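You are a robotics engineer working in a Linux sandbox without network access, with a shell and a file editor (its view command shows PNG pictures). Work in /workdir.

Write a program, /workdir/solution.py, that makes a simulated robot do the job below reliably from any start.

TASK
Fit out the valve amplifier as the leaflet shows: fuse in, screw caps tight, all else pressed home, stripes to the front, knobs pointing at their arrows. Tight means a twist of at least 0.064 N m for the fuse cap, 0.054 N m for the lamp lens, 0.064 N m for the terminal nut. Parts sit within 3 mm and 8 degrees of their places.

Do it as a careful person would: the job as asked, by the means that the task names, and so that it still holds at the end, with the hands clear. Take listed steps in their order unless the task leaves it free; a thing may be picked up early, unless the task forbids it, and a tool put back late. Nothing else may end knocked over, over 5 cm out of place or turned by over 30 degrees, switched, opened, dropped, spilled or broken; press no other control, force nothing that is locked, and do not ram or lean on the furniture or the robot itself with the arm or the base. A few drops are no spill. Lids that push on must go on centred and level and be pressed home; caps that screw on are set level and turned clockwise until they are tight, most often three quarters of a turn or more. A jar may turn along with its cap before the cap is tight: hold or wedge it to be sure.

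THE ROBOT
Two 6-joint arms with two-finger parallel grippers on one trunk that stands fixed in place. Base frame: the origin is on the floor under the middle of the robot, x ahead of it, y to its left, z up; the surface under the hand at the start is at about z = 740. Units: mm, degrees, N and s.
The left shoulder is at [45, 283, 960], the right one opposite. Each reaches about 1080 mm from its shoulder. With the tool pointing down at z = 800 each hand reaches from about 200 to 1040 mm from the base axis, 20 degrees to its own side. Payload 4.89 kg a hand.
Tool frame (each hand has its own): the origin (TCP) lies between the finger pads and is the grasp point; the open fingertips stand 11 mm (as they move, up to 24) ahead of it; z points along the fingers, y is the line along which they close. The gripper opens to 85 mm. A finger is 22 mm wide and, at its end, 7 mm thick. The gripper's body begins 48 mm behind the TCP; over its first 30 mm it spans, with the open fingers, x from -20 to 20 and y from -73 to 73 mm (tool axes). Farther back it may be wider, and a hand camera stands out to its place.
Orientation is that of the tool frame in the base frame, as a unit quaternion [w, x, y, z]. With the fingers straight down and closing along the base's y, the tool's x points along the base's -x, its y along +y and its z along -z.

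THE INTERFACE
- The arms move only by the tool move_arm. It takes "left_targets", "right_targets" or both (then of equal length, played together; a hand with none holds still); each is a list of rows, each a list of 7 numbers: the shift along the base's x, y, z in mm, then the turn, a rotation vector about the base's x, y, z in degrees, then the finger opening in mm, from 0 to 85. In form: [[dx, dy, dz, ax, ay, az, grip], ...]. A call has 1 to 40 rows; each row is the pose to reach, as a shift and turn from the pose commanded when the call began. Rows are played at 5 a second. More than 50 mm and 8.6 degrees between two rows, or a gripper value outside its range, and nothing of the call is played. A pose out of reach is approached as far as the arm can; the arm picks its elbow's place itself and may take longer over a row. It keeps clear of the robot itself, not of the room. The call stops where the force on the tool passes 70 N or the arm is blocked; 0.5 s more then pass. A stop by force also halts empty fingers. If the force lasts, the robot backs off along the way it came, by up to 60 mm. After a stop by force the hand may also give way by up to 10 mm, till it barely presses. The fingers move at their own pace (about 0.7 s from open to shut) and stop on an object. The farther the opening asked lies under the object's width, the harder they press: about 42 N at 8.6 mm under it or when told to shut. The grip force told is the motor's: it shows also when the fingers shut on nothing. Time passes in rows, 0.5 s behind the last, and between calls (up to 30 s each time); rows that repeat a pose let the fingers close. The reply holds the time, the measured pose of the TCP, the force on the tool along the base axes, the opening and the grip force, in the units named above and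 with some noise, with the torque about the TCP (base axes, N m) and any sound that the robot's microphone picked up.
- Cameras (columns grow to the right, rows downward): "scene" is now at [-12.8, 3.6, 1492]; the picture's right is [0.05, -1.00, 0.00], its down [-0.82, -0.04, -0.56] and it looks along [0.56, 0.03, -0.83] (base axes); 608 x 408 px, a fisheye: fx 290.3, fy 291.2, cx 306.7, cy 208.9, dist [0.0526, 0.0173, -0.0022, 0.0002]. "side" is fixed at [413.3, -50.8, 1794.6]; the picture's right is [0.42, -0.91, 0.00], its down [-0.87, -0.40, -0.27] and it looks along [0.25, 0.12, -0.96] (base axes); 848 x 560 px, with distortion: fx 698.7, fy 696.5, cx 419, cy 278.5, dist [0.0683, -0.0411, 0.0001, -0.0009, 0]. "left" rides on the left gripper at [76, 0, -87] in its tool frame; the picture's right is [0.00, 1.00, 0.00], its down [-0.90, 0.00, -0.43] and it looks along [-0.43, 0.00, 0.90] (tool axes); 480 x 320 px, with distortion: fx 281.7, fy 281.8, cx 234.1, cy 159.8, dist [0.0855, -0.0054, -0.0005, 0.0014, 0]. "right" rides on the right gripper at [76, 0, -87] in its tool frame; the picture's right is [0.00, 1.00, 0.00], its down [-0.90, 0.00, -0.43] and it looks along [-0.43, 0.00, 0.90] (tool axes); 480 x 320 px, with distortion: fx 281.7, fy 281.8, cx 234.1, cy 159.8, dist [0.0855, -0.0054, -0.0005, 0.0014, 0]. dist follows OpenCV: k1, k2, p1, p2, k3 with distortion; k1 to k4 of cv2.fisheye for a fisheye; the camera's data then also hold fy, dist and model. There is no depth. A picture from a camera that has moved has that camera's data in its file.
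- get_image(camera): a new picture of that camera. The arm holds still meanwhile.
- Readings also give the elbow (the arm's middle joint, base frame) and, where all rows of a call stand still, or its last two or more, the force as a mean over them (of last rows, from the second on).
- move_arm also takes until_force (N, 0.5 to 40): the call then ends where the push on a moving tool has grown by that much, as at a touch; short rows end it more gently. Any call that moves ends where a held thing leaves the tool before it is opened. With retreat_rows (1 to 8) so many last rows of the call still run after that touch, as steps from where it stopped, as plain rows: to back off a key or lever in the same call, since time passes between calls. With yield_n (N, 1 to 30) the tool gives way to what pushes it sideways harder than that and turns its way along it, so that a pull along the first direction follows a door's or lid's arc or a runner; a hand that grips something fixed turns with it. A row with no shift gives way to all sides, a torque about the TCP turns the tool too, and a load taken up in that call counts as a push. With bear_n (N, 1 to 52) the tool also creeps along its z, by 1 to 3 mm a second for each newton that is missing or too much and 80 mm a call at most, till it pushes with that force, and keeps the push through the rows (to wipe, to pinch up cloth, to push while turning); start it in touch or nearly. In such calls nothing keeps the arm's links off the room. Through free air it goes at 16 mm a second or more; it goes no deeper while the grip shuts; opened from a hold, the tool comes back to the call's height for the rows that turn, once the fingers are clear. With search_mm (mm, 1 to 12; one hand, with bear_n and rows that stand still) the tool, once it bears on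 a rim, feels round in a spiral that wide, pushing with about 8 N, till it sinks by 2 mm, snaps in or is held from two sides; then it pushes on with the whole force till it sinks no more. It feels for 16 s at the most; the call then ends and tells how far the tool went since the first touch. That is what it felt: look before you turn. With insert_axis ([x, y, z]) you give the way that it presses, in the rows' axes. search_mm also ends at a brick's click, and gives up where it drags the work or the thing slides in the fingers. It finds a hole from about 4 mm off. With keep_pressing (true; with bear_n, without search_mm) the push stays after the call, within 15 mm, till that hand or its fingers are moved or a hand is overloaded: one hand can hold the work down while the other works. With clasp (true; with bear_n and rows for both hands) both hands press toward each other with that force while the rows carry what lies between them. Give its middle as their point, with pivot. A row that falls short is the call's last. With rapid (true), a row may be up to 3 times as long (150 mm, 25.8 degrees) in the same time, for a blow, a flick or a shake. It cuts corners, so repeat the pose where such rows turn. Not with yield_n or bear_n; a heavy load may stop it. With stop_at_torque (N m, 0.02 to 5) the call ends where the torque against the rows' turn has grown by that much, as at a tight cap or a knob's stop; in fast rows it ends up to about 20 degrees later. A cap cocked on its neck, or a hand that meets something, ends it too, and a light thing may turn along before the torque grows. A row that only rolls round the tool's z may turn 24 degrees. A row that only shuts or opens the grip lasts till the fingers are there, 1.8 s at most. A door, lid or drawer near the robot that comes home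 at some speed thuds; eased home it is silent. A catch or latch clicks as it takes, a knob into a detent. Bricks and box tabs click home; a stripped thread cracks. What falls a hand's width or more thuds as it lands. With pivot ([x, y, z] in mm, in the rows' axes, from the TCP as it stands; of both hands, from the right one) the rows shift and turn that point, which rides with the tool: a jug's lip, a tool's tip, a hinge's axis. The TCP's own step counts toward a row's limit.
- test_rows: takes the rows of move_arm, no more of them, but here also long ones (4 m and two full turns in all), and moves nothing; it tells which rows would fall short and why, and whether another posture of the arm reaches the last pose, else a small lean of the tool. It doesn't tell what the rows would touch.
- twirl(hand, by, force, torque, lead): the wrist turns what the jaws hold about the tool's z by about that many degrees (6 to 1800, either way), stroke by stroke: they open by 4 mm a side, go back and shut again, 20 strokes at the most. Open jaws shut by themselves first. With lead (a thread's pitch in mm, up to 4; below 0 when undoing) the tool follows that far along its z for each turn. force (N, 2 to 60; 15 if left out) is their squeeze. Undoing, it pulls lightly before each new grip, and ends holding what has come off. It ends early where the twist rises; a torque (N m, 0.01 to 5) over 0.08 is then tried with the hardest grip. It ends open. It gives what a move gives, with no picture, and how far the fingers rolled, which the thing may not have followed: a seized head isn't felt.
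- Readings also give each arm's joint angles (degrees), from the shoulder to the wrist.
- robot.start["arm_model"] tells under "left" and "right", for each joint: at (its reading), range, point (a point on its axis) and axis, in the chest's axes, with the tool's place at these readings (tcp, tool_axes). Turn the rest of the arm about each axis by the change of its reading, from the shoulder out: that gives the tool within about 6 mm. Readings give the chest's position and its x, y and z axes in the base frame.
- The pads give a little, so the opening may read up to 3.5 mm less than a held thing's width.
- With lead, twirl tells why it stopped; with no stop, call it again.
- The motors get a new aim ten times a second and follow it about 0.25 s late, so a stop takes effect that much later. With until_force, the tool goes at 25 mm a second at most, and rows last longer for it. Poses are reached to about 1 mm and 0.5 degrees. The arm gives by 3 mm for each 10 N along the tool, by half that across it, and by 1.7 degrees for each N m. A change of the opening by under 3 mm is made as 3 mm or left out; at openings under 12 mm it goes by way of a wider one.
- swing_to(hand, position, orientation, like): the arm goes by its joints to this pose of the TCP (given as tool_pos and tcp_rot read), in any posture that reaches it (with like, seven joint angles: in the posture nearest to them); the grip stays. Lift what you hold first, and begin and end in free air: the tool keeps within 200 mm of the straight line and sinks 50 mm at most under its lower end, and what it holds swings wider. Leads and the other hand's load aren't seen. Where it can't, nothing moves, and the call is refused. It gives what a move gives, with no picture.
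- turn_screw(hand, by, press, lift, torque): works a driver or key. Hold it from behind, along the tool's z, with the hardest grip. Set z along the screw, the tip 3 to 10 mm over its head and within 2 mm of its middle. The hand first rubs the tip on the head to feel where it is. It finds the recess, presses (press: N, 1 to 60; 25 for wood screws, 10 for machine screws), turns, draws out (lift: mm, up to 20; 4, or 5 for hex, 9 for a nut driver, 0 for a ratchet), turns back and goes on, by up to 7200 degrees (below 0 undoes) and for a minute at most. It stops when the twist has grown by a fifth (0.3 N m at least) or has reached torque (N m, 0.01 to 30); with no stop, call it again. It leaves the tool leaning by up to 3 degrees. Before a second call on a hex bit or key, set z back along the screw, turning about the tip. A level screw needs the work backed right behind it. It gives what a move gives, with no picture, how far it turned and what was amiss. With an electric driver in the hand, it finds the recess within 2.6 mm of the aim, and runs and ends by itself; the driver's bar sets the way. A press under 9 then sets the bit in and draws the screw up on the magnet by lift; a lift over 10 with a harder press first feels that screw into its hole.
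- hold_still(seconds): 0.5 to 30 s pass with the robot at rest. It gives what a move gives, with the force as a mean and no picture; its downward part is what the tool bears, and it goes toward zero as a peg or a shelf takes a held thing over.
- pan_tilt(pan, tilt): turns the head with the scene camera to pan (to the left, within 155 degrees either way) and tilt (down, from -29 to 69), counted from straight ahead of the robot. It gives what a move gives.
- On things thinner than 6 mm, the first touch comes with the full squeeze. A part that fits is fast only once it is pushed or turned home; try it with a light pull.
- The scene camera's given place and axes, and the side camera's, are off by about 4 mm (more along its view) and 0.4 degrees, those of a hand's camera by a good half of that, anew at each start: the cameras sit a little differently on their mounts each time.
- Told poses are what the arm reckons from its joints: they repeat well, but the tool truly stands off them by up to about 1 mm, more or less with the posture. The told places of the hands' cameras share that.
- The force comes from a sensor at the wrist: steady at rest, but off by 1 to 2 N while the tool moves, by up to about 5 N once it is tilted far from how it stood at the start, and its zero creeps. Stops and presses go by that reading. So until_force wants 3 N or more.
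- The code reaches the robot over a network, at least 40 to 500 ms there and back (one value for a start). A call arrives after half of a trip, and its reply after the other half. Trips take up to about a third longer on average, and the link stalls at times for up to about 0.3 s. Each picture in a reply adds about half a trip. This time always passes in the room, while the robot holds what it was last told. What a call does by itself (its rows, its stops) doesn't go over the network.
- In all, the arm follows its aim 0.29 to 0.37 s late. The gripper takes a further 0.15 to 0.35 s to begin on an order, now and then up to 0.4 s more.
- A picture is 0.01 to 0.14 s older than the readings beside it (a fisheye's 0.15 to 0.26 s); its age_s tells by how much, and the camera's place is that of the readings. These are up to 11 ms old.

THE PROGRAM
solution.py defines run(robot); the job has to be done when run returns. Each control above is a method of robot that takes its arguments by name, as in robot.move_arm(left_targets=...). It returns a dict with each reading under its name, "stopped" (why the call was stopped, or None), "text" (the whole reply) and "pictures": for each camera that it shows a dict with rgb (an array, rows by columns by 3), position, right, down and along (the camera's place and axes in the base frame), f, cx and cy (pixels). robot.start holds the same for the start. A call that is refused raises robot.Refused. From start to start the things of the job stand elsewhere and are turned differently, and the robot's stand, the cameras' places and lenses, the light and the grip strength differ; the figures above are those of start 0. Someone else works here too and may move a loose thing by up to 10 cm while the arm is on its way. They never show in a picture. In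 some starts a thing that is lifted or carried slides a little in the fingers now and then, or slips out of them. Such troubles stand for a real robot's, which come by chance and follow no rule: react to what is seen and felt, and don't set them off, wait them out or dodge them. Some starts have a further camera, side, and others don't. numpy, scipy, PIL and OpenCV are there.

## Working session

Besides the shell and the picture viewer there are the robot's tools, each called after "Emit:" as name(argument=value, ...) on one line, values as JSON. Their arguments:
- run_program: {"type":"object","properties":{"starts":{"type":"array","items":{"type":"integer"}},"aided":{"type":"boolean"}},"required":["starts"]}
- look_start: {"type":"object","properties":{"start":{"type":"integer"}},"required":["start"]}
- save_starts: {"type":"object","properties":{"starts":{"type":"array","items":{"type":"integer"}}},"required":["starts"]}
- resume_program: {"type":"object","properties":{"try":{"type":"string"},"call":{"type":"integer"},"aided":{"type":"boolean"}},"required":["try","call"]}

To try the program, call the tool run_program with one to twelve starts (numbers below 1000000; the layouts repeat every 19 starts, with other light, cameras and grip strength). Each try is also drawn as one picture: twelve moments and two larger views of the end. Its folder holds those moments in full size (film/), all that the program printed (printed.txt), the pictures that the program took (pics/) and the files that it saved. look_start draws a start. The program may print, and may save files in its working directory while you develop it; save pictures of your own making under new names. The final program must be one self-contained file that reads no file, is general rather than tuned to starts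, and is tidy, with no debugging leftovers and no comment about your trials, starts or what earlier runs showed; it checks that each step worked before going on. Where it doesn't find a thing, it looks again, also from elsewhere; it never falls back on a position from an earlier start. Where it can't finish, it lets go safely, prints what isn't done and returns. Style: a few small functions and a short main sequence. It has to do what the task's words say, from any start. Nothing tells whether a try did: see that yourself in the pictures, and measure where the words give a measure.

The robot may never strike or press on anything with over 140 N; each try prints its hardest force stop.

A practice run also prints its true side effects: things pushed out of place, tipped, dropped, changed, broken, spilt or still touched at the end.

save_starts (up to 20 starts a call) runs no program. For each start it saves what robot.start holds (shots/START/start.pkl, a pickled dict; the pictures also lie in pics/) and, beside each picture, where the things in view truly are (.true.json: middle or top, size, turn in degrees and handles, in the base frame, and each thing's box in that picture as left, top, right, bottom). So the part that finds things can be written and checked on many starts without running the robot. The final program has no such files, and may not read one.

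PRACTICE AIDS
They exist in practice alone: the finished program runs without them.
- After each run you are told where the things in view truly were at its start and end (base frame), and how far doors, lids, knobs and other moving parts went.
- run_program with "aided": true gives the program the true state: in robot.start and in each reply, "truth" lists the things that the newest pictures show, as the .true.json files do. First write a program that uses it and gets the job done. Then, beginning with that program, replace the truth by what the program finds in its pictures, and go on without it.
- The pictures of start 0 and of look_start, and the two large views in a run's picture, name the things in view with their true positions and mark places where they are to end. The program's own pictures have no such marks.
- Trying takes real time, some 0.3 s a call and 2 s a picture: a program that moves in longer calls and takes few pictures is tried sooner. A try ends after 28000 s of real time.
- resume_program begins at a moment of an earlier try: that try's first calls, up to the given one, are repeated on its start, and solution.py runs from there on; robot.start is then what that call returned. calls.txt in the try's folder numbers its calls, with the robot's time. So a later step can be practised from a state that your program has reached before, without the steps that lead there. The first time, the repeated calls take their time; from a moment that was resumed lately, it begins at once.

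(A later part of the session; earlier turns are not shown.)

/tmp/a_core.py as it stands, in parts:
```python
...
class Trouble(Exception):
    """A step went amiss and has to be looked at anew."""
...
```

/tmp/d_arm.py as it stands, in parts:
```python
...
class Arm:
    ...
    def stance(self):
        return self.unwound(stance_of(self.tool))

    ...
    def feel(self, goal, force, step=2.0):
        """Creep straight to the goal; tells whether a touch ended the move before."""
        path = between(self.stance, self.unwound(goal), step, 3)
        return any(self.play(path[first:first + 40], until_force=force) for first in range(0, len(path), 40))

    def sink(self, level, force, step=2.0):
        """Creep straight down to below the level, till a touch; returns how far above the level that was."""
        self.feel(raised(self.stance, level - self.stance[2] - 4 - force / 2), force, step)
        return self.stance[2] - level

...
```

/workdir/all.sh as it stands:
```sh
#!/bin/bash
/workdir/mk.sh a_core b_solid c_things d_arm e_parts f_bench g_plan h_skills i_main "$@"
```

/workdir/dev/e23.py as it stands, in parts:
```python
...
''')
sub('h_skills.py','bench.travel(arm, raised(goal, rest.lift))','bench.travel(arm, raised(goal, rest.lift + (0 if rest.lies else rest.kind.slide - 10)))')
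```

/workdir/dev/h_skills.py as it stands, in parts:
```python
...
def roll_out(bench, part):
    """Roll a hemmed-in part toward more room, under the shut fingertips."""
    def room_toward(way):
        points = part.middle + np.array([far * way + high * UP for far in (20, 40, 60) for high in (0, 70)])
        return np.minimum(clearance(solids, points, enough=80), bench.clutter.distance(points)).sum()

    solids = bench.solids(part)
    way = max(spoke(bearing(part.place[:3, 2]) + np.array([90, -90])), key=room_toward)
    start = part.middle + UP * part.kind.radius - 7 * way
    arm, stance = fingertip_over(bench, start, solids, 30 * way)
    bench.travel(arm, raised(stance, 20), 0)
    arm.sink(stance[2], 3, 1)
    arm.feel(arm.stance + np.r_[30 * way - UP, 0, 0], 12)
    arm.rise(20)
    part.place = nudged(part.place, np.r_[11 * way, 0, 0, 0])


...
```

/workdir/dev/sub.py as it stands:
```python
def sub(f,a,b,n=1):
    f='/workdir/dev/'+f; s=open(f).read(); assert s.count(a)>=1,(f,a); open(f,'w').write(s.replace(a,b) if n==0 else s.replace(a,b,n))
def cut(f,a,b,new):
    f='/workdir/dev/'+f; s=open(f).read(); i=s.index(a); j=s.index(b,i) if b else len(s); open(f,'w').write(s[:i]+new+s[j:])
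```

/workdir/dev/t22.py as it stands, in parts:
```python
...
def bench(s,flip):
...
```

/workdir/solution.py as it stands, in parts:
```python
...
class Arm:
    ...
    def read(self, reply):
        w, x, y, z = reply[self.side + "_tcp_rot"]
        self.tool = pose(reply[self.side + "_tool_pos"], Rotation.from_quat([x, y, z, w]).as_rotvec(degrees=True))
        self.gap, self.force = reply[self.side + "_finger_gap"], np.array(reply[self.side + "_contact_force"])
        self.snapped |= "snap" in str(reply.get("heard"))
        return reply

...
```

```bash
cd /workdir/dev; cat b_solid.py
```

```text
# ---------------------------------------------------------------- solids and outlines

@dataclass
class Solid:
    """A box, or a cylinder round its z, given by its middle's pose and half its sizes."""
    at: np.ndarray
    half: np.ndarray
    round: bool = False

    def moved(self, by):
        return Solid(by @ self.at, self.half, self.round)

    def distance(self, points):
        q = np.abs((points - self.at[:3, 3]) @ self.at[:3, :3])
        if self.round:
            q = np.stack([np.hypot(q[..., 0], q[..., 1]), q[..., 2]], -1) - self.half[1:]
        else:
            q = q - self.half
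        return np.linalg.norm(np.maximum(q, 0), axis=-1) + np.minimum(q.max(-1), 0)

    def corners(self, margin=0.0):
        if self.round:
            local = np.vstack([spoke(np.arange(0, 360, 20)) + UP * z for z in (-1, 1)])
        else:
            local = np.array(list(product((-1, 0, 1), repeat=3)))
        return carry(self.at, local * (self.half + margin))

    def balls(self):
        """Spheres that about fill the solid, as rows of centre and radius."""
        radius = min(self.half.min(), 14)
        inner = np.array(list(product(*(np.linspace(radius - h, h - radius, int(np.ceil((h - radius) / (0.8 * radius))) + 1)
                                        for h in self.half))))
        if self.round:
            inner[:, :2] *= np.minimum(1, (self.half[0] - radius) / np.hypot(inner[:, :1] + 1e-9, inner[:, 1:2]))
        return np.c_[carry(self.at, inner), np.full(len(inner), radius)]


def box(low, high):
    return Solid(pose(np.add(low, high) / 2), np.abs(np.subtract(high, low)) / 2)


def drum(radius, bottom, top, x=0.0, y=0.0):
    return Solid(pose((x, y, (bottom + top) / 2)), np.array([radius, radius, (top - bottom) / 2]), True)


def clearance(solids, points, radii=0.0, enough=40.0):
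    """How far each sphere stays from the nearest solid, counted up to enough."""
    room = np.full(points.shape[:-1], float(enough))
    flat = points.reshape(-1, 3)
    bounds = box(flat.min(0), flat.max(0))
    for solid in solids:
        if bounds.distance(solid.at[:3, 3]) < np.linalg.norm(solid.half) + np.max(radii) + enough:
            room = np.minimum(room, solid.distance(points) - radii)
    return room


def arc(centre, radius, angles, shade=0):
    """Outline rows: point, direction, and whether the right side is brighter (1) or darker (-1)."""
    angles = np.asarray(angles, float)
    return np.c_[centre + radius * spoke(angles), spoke(angles + 90), np.full(len(angles), shade)]


def line(start, end, count, shade=0):
    way = np.subtract(end, start)
    share = (np.arange(count)[:, None] + 0.5) / count
    return np.c_[start + share * way, np.tile([*unit(way), shade], (count, 1))]


def polygon(corners, spacing, shade=0):
    ends = zip(corners, np.roll(corners, -1, 0))
    return np.vstack([line(a, b, int(np.linalg.norm(b - a) / spacing) + 1, shade) for a, b in ends])


def rectangle(x, y, z):
    return np.array([(x, -y, z), (x, y, z), (-x, y, z), (-x, -y, z)], float)


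def lathe_outline(profile, eye):
    """The rims and flanks that show from eye of a round thing, given as (radius, height) from below."""
    corners = np.array([(0, profile[0][1]), *profile, (0, profile[-1][1])], float)
    normals = unit(np.diff(corners, axis=0)[:, ::-1] * [1, -1])
    angles, toward, away = np.arange(5.0, 360, 10), bearing(eye), max(np.hypot(*eye[:2]), 1e-6)
    offsets = normals[:, 1] * eye[2] - (normals * corners[:-1]).sum(1)
    faces = normals[:, :1] * away * np.cos(np.radians(angles - toward)) + offsets[:, None] > 0
    rows = []
    for i, (radius, height) in enumerate(profile):
        sharp = normals[i] @ normals[i + 1] < 0.6
        rows.append(arc(UP * height, radius, angles[faces[i] | faces[i + 1] if sharp else faces[i] ^ faces[i + 1]]))
    for low, high, normal, offset in zip(corners[1:], corners[2:], normals[1:], offsets[1:]):
        count = int(min((high[1] - low[1]) * np.hypot(*unit(eye)[:2]) / 1.6, 18))
        if count and abs(offset) < normal[0] * away:
            for side in np.array([-1, 1]) * np.degrees(np.arccos(-offset / normal[0] / away)):
                rows.append(line(*(r * spoke(toward + side) + UP * z for r, z in (low, high)), count))
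    return np.vstack(rows)


# ---------------------------------------------------------------- seeing

MOUNT = pose((75.6, 0, -86.8), (0, -25.43, 0)) @ pose(turn=(0, 0, 90))
SHIFTS, TURNS = np.eye(6)[:3], np.eye(6)[3:]
SLIDING = np.array([SHIFTS[0], SHIFTS[1], TURNS[2]])


def fingertip(gap):
    """How far the fingertips stand ahead of the TCP."""
    return np.sqrt(57.5 ** 2 - (gap / 2 - 5.7) ** 2) - 33.3


def finger_solids(gap):
    tip = fingertip(gap)
    pieces = [(11, 0, 7.5, 0, 15), (11, 0, 14, 6, 42), (14, 0, 33, 40, 60), (19, -gap / 2, 66 - 0.4 * gap, 58, 85)]
    return [box((-x, side * (gap / 2 + inner), tip - back), (x, side * (gap / 2 + outer), tip - front))
            for side in (-1, 1) for x, inner, outer, front, back in pieces]


class View:
    """A hand camera's picture, freed of lens distortion, and where it was taken from."""

    def __init__(self, picture, arm):
        self.arm, self.gap = arm, arm.gap
        axes = np.array([picture["right"], picture["down"], picture["along"]]).T
        self.tool = pose(arm.tool[:3, 3], Rotation.from_matrix(axes @ MOUNT[:3, :3].T).as_rotvec(degrees=True))
        self.lens = np.array([[picture["f"], 0, picture["cx"]], [0, picture["fy"], picture["cy"]], [0, 0, 1]])
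        height, width = picture["rgb"].shape[:2]
        u, v = cv2.initUndistortRectifyMap(self.lens, np.array(picture["dist"], float), None, self.lens,
                                           (width, height), cv2.CV_32FC1)
        rgb = picture["rgb"].astype(np.float32)
        self.rgb = cv2.GaussianBlur(cv2.remap(rgb, u, v, cv2.INTER_CUBIC, borderMode=cv2.BORDER_REPLICATE), (0, 0), 0.5)
        self.grain = 1.0 + 2 * np.median(np.linalg.norm(np.diff(self.rgb, axis=1), axis=-1))
        self.frame = (u > 2) & (u < width - 3) & (v > 2) & (v < height - 3)
        self.frame &= ~self.cover([s.moved(self.tool) for s in finger_solids(self.gap)], 1.5)

    @property
    def camera(self):
        return self.tool @ self.arm.mount

    @property
    def eye(self):
        return self.camera[:3, 3]

    def project(self, points, mount=None):
        camera = self.camera if mount is None else self.tool @ mount
        local = (points - camera[:3, 3]) @ camera[:3, :3]
        return local[..., :2] / np.maximum(local[..., 2:], 3) * self.lens.diagonal()[:2] + self.lens[:2, 2]

    def sample(self, uv):
        """Colours at pixel places, which come as rows by columns by 2."""
        return cv2.remap(self.rgb, uv.astype(np.float32), None, cv2.INTER_CUBIC, borderMode=cv2.BORDER_REPLICATE)

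    def cover(self, solids, margin=0.0):
        """The pixels that these solids fill."""
        mask = np.zeros(self.rgb.shape[:2], np.uint8)
        for solid in solids:
            hull = cv2.convexHull(self.project(solid.corners(margin)).round().astype(np.int32))
            cv2.fillConvexPoly(mask, hull, 1)
        return mask > 0

    def shows(self, points, hidden=None):
        u, v = np.moveaxis(self.project(points).round().astype(int), -1, 0)
        height, width = self.frame.shape
        clear = self.frame if hidden is None else self.frame & ~hidden
        return (u >= 0) & (u < width) & (v >= 0) & (v < height) & clear[v % height, u % width]

    def in_front(self, solids, point):
        """The pixels filled by those solids that may hide something at point."""
        ray = point + np.linspace(0, 1, 40)[:, None] ** 2 * (self.eye - point)
        return self.cover([s for s in solids if np.argmin(s.distance(ray)) > 0], 1.5)


class Trace:
    """How much of an edge a view shows beside each point of an outline."""
    STEP = 0.5

    def __init__(self, view, rows, place, reach, hidden):
        points = carry(place, rows[:, :3])
        shown = view.shows(points, hidden)
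        self.view, self.local, self.points = view, rows[shown, :3], points[shown]
        if not len(self.points):
            return
        self.uv = view.project(self.points)
        along = unit(view.project(self.points + 0.1 * rows[shown, 3:6] @ place[:3, :3].T) - self.uv)
        self.normal = along[:, ::-1] * [-1, 1]
        count = int(reach * view.lens[0, 0] / np.linalg.norm(view.eye - self.points.mean(0)) / self.STEP) + 4
        self.offsets = np.arange(-count, count + 1) * self.STEP
        across = np.arange(-count - 1, count + 2)[None, :, None] * self.STEP * self.normal[:, None]
        colour = sum(view.sample((self.uv + side * along)[:, None] + across) for side in (-1, 0, 1)) / 3
        change = colour[:, 2:] - colour[:, :-2]
        shade = rows[shown, 6:]
        self.change = np.linalg.norm(change, axis=-1) * (shade * change.sum(-1) >= 0)
        self.strength = self.change / (self.change + 2 * view.grain)

    def nearest(self, within):
        """Offset and strength of the best edge within so many pixels of each point."""
        left, mid, right = self.change[:, :-2], self.change[:, 1:-1], self.change[:, 2:]
        offset = self.offsets[1:-1] + self.STEP * (left - right) / np.minimum(2 * (left - 2 * mid + right), -1e-6)
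        strength = self.strength[:, 1:-1] * (mid >= left) * (mid > right)
        merit = strength * np.exp(-0.5 * (offset / within) ** 2)
        best = np.arange(len(mid)), merit.argmax(1)
        return np.where(merit[best] > 0.02, offset[best], 0), np.where(merit[best] > 0.02, strength[best], 0)

    def support(self):
        """How much of an edge there is right at each point, from 0 to 1."""
        offset, strength = self.nearest(1.0)
        return strength * np.exp(-(offset / 0.9) ** 2)

    def rates(self, place, moves):
        """Pixels by which each point crosses its edge for one unit of each move of the thing."""
        moved = [carry(nudged(place, 0.1 * move), self.local) for move in moves]
        return np.stack([((self.view.project(m) - self.uv) * self.normal).sum(1) * 10 for m in moved], 1)


def nudged(place, twist):
    """The pose after a shift and a turn about its own origin, both in base axes."""
    m = pose(turn=twist[3:]) @ place
    m[:3, 3] = place[:3, 3] + twist[:3]
    return m


def trace(views, outline, place, reach, hidden):
    traces = [Trace(v, outline(carry(inverse(place), v.eye)), place, reach, h) for v, h in zip(views, hidden)]
    return [t for t in traces if len(t.points) >= 6]


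def fit(views, outline, place, moves, reach, solids=(), covers=()):
    """Slide an outline onto the edges in the views, by up to reach units of each move.

    Solids may hide it and covers do. Returns the pose, the mean edge strength along the
    outline (0 to 1) and the number of points seen.
    """
    sample = outline(np.array([0, 100.0, 200]))[:, :3]
    hidden = [v.in_front(solids, carry(place, sample.mean(0))) | v.cover(covers, 1) for v in views]
    lever = np.linalg.norm(sample, axis=1).max()
    unit_size = np.linalg.norm(moves[:, :3], axis=1) + np.radians(np.linalg.norm(moves[:, 3:], axis=1)) * lever
    tries = np.random.default_rng(0).uniform(-1, 1, (60 * 3 ** min(len(moves), 4), len(moves)))
    for span in [s for s in (reach, reach / 3) if s > 1] + [0, 0, 0]:
        traces = trace(views, outline, place, 1.3 * span * np.linalg.norm(unit_size), hidden)
        if not traces:
            return place, 0.0, 0
        step = search_step(traces, place, moves, tries * span) if span else polish_step(traces, place, moves)
        place = nudged(place, step @ moves)
    support = np.concatenate([t.support() for t in trace(views, outline, place, 0, hidden)] + [[]])
    return place, support.sum() / max(len(support), 1), len(support)


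def search_step(traces, place, moves, steps):
    total = -0.01 * sum(len(t.points) for t in traces) * (steps ** 2).sum(1) / (steps ** 2).max()
    for t in traces:
        index = (t.rates(place, moves) @ steps.T - t.offsets[0]) / t.STEP + 0.5
        ridge = t.strength - 0.7 * cv2.blur(t.strength, (13, 1))
        total += np.take_along_axis(ridge, index.astype(int).clip(0, len(t.offsets) - 1), 1).sum(0)
    return steps[total.argmax()]


def polish_step(traces, place, moves):
    rates = np.vstack([t.rates(place, moves) for t in traces])
    offset, strength = np.concatenate([t.nearest(1.2) for t in traces], 1)
    step = np.zeros(len(moves))
    for _ in range(4):
        weighted = rates.T * strength ** 2 / (1 + ((offset - rates @ step) / 0.5) ** 2)
        step = np.linalg.solve(weighted @ rates + 0.03 * np.eye(len(moves)), weighted @ offset)
    return step


def level_grid(low, high, z, pitch):
    x, y = np.meshgrid(np.arange(low[0], high[0], pitch), np.arange(low[1], high[1], pitch), indexing="ij")
    return np.stack([x, y, np.full_like(x, z)], -1)


def edge_field(views, grid, solids=()):
    """The edges that the views show in a level grid, as complex numbers: their strength, and twice their angle."""
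    total, weights = np.zeros(grid.shape[:2], np.complex64), np.full(grid.shape[:2], 0.02, np.float32)
    for view in views:
        shown = np.argwhere(view.shows(grid[::10, ::10])) * 10
        if not len(shown):
            continue
        window = tuple(slice(max(a - 10, 0), b + 10) for a, b in zip(shown.min(0), shown.max(0)))
        uv = view.project(grid[window]).astype(np.float32)
        colour = cv2.GaussianBlur(view.sample(uv), (0, 0), 0.7)
        x, y = cv2.Sobel(colour, -1, 0, 1) / 4, cv2.Sobel(colour, -1, 1, 0) / 4
        xx, xy, yy = (cv2.transform(a * b, np.ones((1, 3))) for a, b in ((x, x), (x, y), (y, y)))
        clear = cv2.erode((view.frame & ~view.cover(solids, 2)).astype(np.float32), np.ones((5, 5)))
        weight = cv2.remap(clear, uv, None, cv2.INTER_LINEAR) * unit(view.eye - grid[window])[..., 2] ** 4
        total[window] += weight * (xx - yy + 2j * xy) / (xx + yy + (1.5 * view.grain) ** 2)
        weights[window] += weight
    return gaussian_filter(total / weights, 0.6)


def busyness(edges, inner, outer):
    """The mean edge strength in a ring round each cell of an edge field; the radii are in cells."""
    away = np.hypot(*np.ogrid[-outer:outer + 1, -outer:outer + 1])
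    ring = (away >= inner) & (away <= outer)
    return fftconvolve(np.abs(edges), (ring / ring.sum()).astype(np.float32), "same")


def sightings(edges, grid, rows, yaws, count, allowed=True, handicap=0):
    """The poses in the grid at which a flat outline best matches an edge field, with their scores."""
    pitch = grid[1, 0, 0] - grid[0, 0, 0]
    size = int(np.linalg.norm(rows[:, :2], axis=1).max() / pitch) + 1
    scores = []
    for yaw in yaws:
        cells = size - np.round(carry(upright(0, yaw), rows[:, :3])[:, :2] / pitch).astype(int)
        kernel = np.zeros((2 * size + 1,) * 2, np.complex64)
        np.add.at(kernel, tuple(cells.T), -np.exp(-2j * np.radians(bearing(rows[:, 3:5]) + yaw)) / len(rows))
        scores.append(fftconvolve(edges, kernel, "same").real * allowed)
    best, which = np.max(scores, 0), np.argmax(scores, 0)
    peaks = np.argwhere((best == maximum_filter(best, size)) & (best > 0.05))
    best -= handicap
    peaks = sorted(map(tuple, peaks), key=lambda cell: -best[cell])[:count]
    return [(upright(grid[cell], yaws[which[cell]]), best[cell]) for cell in peaks]


def stereo_points(view, neighbours):
    """The points of textured surfaces on which two views from either side agree with this one."""
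    def texture(v):
        colour = cv2.pyrDown(np.log(v.rgb.clip(0) + 30))
        return (colour - cv2.blur(colour, (5, 1))) * cv2.erode(v.frame.astype(np.uint8), np.ones((3, 11)))[::2, ::2, None]

    def mean(image):
        return cv2.blur(cv2.transform(image, np.ones((1, 3))), (5, 5))

    half = np.diag([0.5, 0.5, 1.0])
    own, rays, depths = texture(view), inverse(half @ view.lens), 1 / np.linspace(1 / 800, 1 / 160, 130)
    energy, match = mean(own ** 2), np.ones((len(depths), *own.shape[:2]), np.float32)
    for other in neighbours:
        theirs, step = texture(other), inverse(other.camera) @ view.camera
        for layer, depth in zip(match, depths):
            plane = half @ other.lens @ (step[:3, :3] + np.outer(step[:3, 3], UP) / depth) @ rays
            seen = cv2.warpPerspective(theirs, plane, own.shape[1::-1], flags=cv2.WARP_INVERSE_MAP | cv2.INTER_LINEAR)
            np.minimum(layer, 2 * mean(own * seen) / (energy + mean(seen ** 2) + 1e-4), out=layer)
    best = match.argmax(0)
    rival = np.where(np.abs(np.arange(len(depths))[:, None, None] - best) > 5, match, -1).max(0)
    v, u = np.nonzero((match.max(0) > np.maximum(0.7, rival + 0.08)) & (np.abs(own).max(-1) > 0.015))
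    return carry(view.camera, np.c_[u, v, np.ones(len(u))] @ rays.T * depths[best[v, u], None])


def scan(rows):
    """The points above the table that show in rows of views taken side by side, without strays and phantoms in mid-air."""
    points = np.vstack([stereo_points(b, (a, c)) for row in rows for a, b, c in zip(row, row[1:], row[2:])])
    points = points[points[:, 2] > TABLE + 13]
    points = points[cKDTree(points).query(points, [30])[0][:, 0] < 18]
    return points[(points[:, 2] < TABLE + 200) | (cKDTree(points).query(points - 100 * UP)[0] < 60)]
```

```bash
cd /workdir; for f in runs/0[34]*/log.txt; do grep -A1 "roll_out" $f | grep -v "^--" | paste - - | sed "s|^|$(echo $f | cut -c6-17) |" | sed 's/roll_out \([a-z ]*\) \[[^]]*\] \(L[-0-9]*\) q[0-9.]* /\1 /; s/yaw.*sink/ sink/' | cut -c1-120; done
```

```text
030_start122  540   1510   capacitor | err [-0.4  0.6 -0.6]  sink -> -0.0 F3 [554.6 171.9 790.7  74.7  -0.2] [0.7, -0.2,
031_start130  891   2159   screening can | err [3.7 0.8 0. ]  sink -> 0.6 F3 [ 931.6 -227.4  794.5  -75.    -0.1] [0.4, 
031_start130  984   2323   screening can | err [0.7 0.2 0. ]  sink -> 0.1 F3 [ 927.3 -230.8  794.   -75.     0.2] [-0.1,
036_start130  788   1991   screening can | err [2.2 0.9 0. ]  sink -> 0.7 F3 [ 920.3 -234.3  796.2    0.5   25.2] [-0.1,
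036_start141  486   1353   capacitor | err [-0.9  1.2 -0.6]  sink -> -0.2 F3 [554.7 171.9 790.5  74.7   0.1] [0.3, -0.2,
037_start149  916   2266   screening can | err [2.4 0.5 0. ]  sink -> -0.3 F3 [ 921.4 -240.4  794.6   90.1   -7.8] [-0.6
037_start153  375    689   fuse cap | err [ 28.1 114.5  50.1] yaw -180 tilt 90	 375    689  TROUBLE no fingertip gets th
037_start153  375    689  last reply: taken	
039_start179  473   1369   capacitor | err [-0.5  0.6 -0.6]  sink -> -0.4 F3 [555.  172.5 790.3  74.8   0.1] [0.3, 1.1, 
043_start217  636   1751   capacitor | err [-0.1  0.6 -0.6]  sink -> -0.0 F3 [555.6 171.7 790.7  75.1  -0.1] [0.2, 1.4, 
045_start217  483   1624   capacitor | err [ 0.2  0.3 -0.6]  sink -> -0.0 F3 [555.9 171.4 790.7  75.3  -0. ] [0.1, 1.6, 
045_start230  642   1746   capacitor | err [-0.1 -0.2 -0.6]  sink -> -0.8 F3 [828.4 124.4 790.9 -15.1  -8. ] [0.1, -0.3,
045_start230  660   1784   capacitor | err [-0.3 -0.3  0.4]  sink -> -0.3 F3 [802.6 128.8 791.4 -15.1  -8.3] [0.4, -0.8,
045_start230  679   1825   capacitor | err [-0.2 -1.  -0.6]  sink -> -0.5 F3 [814.  125.4 791.2 -15.   -8.3] [-0.2, -1.1
047_start236  486   1370   capacitor | err [-0.5  0.6 -0.6]  sink -> -6.4 F3 [555.6 171.9 784.3  75.2   0. ] [0.9, -0.2,
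047_start236  499   1404   capacitor | err [64.3 -0.3 -0.6]  sink -> -4.6 F3 [548.9 171.7 786.1  90.4   0.1] [1.1, 0.4, 
047_start236  513   1437   capacitor | err [64.   1.3 -0.6]  sink -> -5.0 F3 [547.5 172.2 785.7  89.8   0. ] [1.3, 0.8, 
047_start236  527   1470   capacitor | err [44.7 -0.4 -0.6]  sink -> -5.8 F3 [540.8 171.8 784.9  90.   -0.2] [1.3, 0.5, 
047_start236  538   1499   capacitor | err [53.4 -0.5 -0.6]  sink -> -5.8 F3 [548.5 172.1 784.9  90.2  -0.2] [0.9, -0.5,
```

```bash
cd /workdir/dev; cat > e25.py <<'EOF'
from sub import sub,cut
sub('h_skills.py','''    arm.sink(stance[2], 3, 1)
    arm.feel(''','''    if arm.sink(stance[2], 3, 1) < -3:
        bench.doubts.append(replace(part))
        raise Trouble(f"the fingertips did not meet the {part.kind.name}")
    arm.feel(''')
EOF
python e25.py; cd ..; grep -v "merit" runs/045_start230/log.txt | awk '/=========== 8/{p=1} /=========== 10/{p=0} p' | grep -v "pattern\|mark_in\|last reply" | uniq | cut -c1-170 | head -70
```

```text
 472   1404  fill =========== 8 capacitor real 1056 cpu 53
 472   1404   find_bottom 
 480   1421    refit -> capacitor [526.7  33.  753.4] L159 q0.50 | err [ 9.7 -4.  -0.6] yaw -111 tilt 90 n178
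 480   1421    refit -> capacitor [526.7  33.1 753.4] L159 q0.50 | err [ 9.7 -3.9 -0.6] yaw -111 tilt 90 n178
 480   1421   find_bottom -> capacitor [516.5  37.  753.4] L-21 q0.56 | err [-0.5 -0.  -0.6] yaw -111 tilt 90
 480   1421   take_hold left [534.3  30.2 768.6 -21.  -25. ] w27 o41 c30.2 to [614.2 183.6 760. ]
 488   1443    refit -> capacitor [517.2  37.1 753.4] L-21 q0.56 | err [ 0.2  0.1 -0.6] yaw -111 tilt 90 n70
 488   1443    refit -> capacitor [517.2  37.2 753.4] L-21 q0.57 | err [ 0.2  0.2 -0.6] yaw -111 tilt 90 n72
 491   1449   set_down [604.  196.2 800.5 -51.   65. ]
 497   1463    sink -> 0.3 F5 [603.9 196.4 800.8 -51.2  65.2] [5.8, -3.2, 1.5]
 499   1466   find_mark 
 504   1475    refit -> capacitor [613.9 184.3 781.5] S-51 q0.63 | err [-0.1  0.3  0.5] dyaw 58 tilt 0 n88
 506   1478    refit -> capacitor [614.2 184.5 781.5] S-109 q0.65 | err [0.2 0.5 0.5] dyaw 0 tilt 0 n89
 506   1478   take_hold left [614.2 184.5 808.7  25.8   0. ] w27 o41 c7.6 to [748.  -57.3 790.1]
 509   1485    refit -> capacitor [613.3 183.6 781.5] S-109 q0.53 | err [-0.7 -0.4  0.5] dyaw -0 tilt 0 n76
 512   1492   install 
 517   1499    refit_chassis -> [ 0.2 -0.1 -0.1] 0.0 q0.88 n153 err [ 0.1 -0.3] HELD capacitor [748.4 -57.3 854.3] S-180 q0.56 | err [ 0.4 -0.3  0.3] dyaw 0 tilt 1 gap 26
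 519   1506    sink -> 5.5 F9 [748.4 -57.5 844.6 -45.1  -0. ] [-0.6, 0.2, 0.5]
 520   1510    heard snap
 520   1510    sink -> 0.2 F18 [748.7 -57.5 839.3 -45.1   0.1] [1.0, 0.0, -9.1]
 522   1513   press 
 525   1521    sink -> 0.2 F25 [748.3 -56.5 868.2 -45.   -0. ] [0.7, -0.2, 2.2]
 526   1522   is_home -> True capacitor [748.2 -57.4 811.6] S180 q0.56 | err [  0.2  -0.4 -42.4] dyaw -0 tilt 1
 526   1522  fill =========== 9 capacitor real 1152 cpu 66
 526   1522   find_bottom 
 538   1546    refit -> capacitor [923.2 161.2 753.4] L82 q0.50 | err [ -0.8 -10.8  -0.6] yaw 172 tilt 90 n159
 538   1546    refit -> capacitor [922.7 161.2 753.4] L81 q0.51 | err [ -1.3 -10.8  -0.6] yaw 172 tilt 90 n159
 538   1546    refit -> capacitor [923.1 161.2 753.4] L82 q0.50 | err [ -0.9 -10.8  -0.6] yaw 172 tilt 90 n159
 538   1546   find_bottom -> capacitor [924.7 172.  753.4] L-98 q0.50 | err [ 0.7  0.  -0.6] yaw 172 tilt 90
 538   1546   take_hold left [924.6 170.9 769.5 -98.2  15. ] w27 o41 c13.1 to [843.2 148.2 753.4]
 541   1560    refit -> capacitor [924.4 171.4 753.4] L-98 q0.57 | err [ 0.4 -0.6 -0.6] yaw 172 tilt 90 n88
 545   1568   set_down [840.5 170.5 769.7  96.8  15. ]
 550   1579    sink -> 6.1 F4 [840.1 170.6 769.8  96.8  15. ] [-0.9, -0.7, 0.1]
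 552   1584   find_bottom 
 562   1600    refit -> capacitor [835.3 167.7 753.4] L96 q0.57 | err [ 0.3 -0.3  0.4] yaw -174 tilt 90 n177
 562   1600   find_bottom -> capacitor [835.3 167.7 753.4] L96 q0.50 | err [ 0.3 -0.3  0.4] yaw -174 tilt 90
 562   1600   take_hold left [831.7 200.1 767.   96.4 -45. ] w27 o41 c12.8 to [614.2 183.6 760. ]
 566   1613    refit -> capacitor [837.5 172.8 753.4] L90 q0.27 | err [11.5 53.8 -0.6] yaw -8 tilt 90 n89
 566   1613    refit -> capacitor [837.5 173.9 753.4] L90 q0.27 | err [11.5 54.9 -0.6] yaw -8 tilt 90 n89
 566   1613    refit -> capacitor [837.8 172.9 753.4] L88 q0.24 | err [11.8 53.9 -0.6] yaw -8 tilt 90 n89
 566   1613   take_hold left [837.6 192.  767.   89.9 -45. ] w27 o41 c11.6 to [614.2 183.6 760. ]
 569   1621    refit -> capacitor [839.7 171.1 753.4] L90 q0.27 | err [13.7 52.1 -0.6] yaw -8 tilt 90 n89
 569   1621    refit -> capacitor [839.8 168.3 753.4] L90 q0.25 | err [13.8 49.3 -0.6] yaw -8 tilt 90 n89
 569   1621    refit -> capacitor [832.  174.5 753.4] L97 q0.23 | err [ 6.  55.5 -0.6] yaw -8 tilt 90 n86
 573   1629  TROUBLE the fingers did not close on the capacitor ['run', 'fill_all', 'fill', 'advance', 'take_hold']
 573   1629  let_go 
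 574   1631  survey 
 631   1713  survey -> chassis [ 689.5 -105.3] -89.9 rack [649.3 149.6] -0.1 cloud 57935 can 528,-293L 0.41*0.49; capacitor 826,124L 0.37*0.53; can 810,-188L 0.25*0.47
 631   1713  fill =========== 9 capacitor real 1331 cpu 96
 631   1713   find_bottom 
 642   1746    refit -> capacitor [825.9 118.8 753.4] L81 q0.59 | err [-0.1 -0.2 -0.6] yaw -8 tilt 90 n178
 642   1746   find_bottom -> capacitor [825.9 118.8 753.4] L81 q0.53 | err [-0.1 -0.2 -0.6] yaw -8 tilt 90
 642   1746   roll_out capacitor [825.9 118.8 753.4] L81 q0.53 | err [-0.1 -0.2 -0.6] yaw -8 tilt 90
 648   1761    sink -> -0.8 F3 [828.4 124.4 790.9 -15.1  -8. ] [0.1, -0.3, 1.1]
 650   1766   find_bottom 
 660   1784    refit -> capacitor [812.7 120.7 753.4] L82 q0.56 | err [-0.3 -0.3  0.4] yaw -8 tilt 90 n178
 660   1784   find_bottom -> capacitor [812.7 120.7 753.4] L82 q0.53 | err [-0.3 -0.3  0.4] yaw -8 tilt 90
 660   1784   roll_out capacitor [812.7 120.7 753.4] L82 q0.53 | err [-0.3 -0.3  0.4] yaw -8 tilt 90
 665   1800    sink -> -0.3 F3 [802.6 128.8 791.4 -15.1  -8.3] [0.4, -0.8, 0.4]
 667   1805   find_bottom 
 679   1825    refit -> capacitor [824.8 118.  753.4] L82 q0.56 | err [-0.2 -1.  -0.6] yaw -8 tilt 90 n178
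 679   1825   find_bottom -> capacitor [824.8 118.  753.4] L82 q0.53 | err [-0.2 -1.  -0.6] yaw -8 tilt 90
 679   1825   roll_out capacitor [824.8 118.  753.4] L82 q0.53 | err [-0.2 -1.  -0.6] yaw -8 tilt 90
 685   1841    sink -> -0.5 F3 [814.  125.4 791.2 -15.   -8.3] [-0.2, -1.1, 0.4]
 687   1846   find_bottom 
 697   1864    refit -> capacitor [837.1 117.4 753.4] L80 q0.59 | err [0.1 0.4 0.4] yaw -9 tilt 90 n178
 697   1864   find_bottom -> capacitor [837.1 117.4 753.4] L80 q0.53 | err [0.1 0.4 0.4] yaw -9 tilt 90
 697   1864   take_hold left [842.6 149.5 767.   80.3 -45. ] w27 o41 c16.1 to [614.4 183.6 760. ]
 705   1884    refit -> capacitor [837.5 117.4 753.4] L78 q0.45 | err [0.5 0.4 0.4] yaw -9 tilt 90 n89
 705   1884    refit -> capacitor [836.9 117.1 753.4] L81 q0.56 | err [-0.1  0.1  0.4] yaw -9 tilt 90 n90
```

```bash
cd /workdir; ./all.sh; cp solution.py dev/final_v3.py; mkdir -p dev/bak48; cp dev/[a-i]_*.py dev/z_dev.py dev/bak48/; python -c "import ast;ast.parse(open('solution.py').read())"; grep -c "DEV ONLY" solution.py
```

```text
0
```

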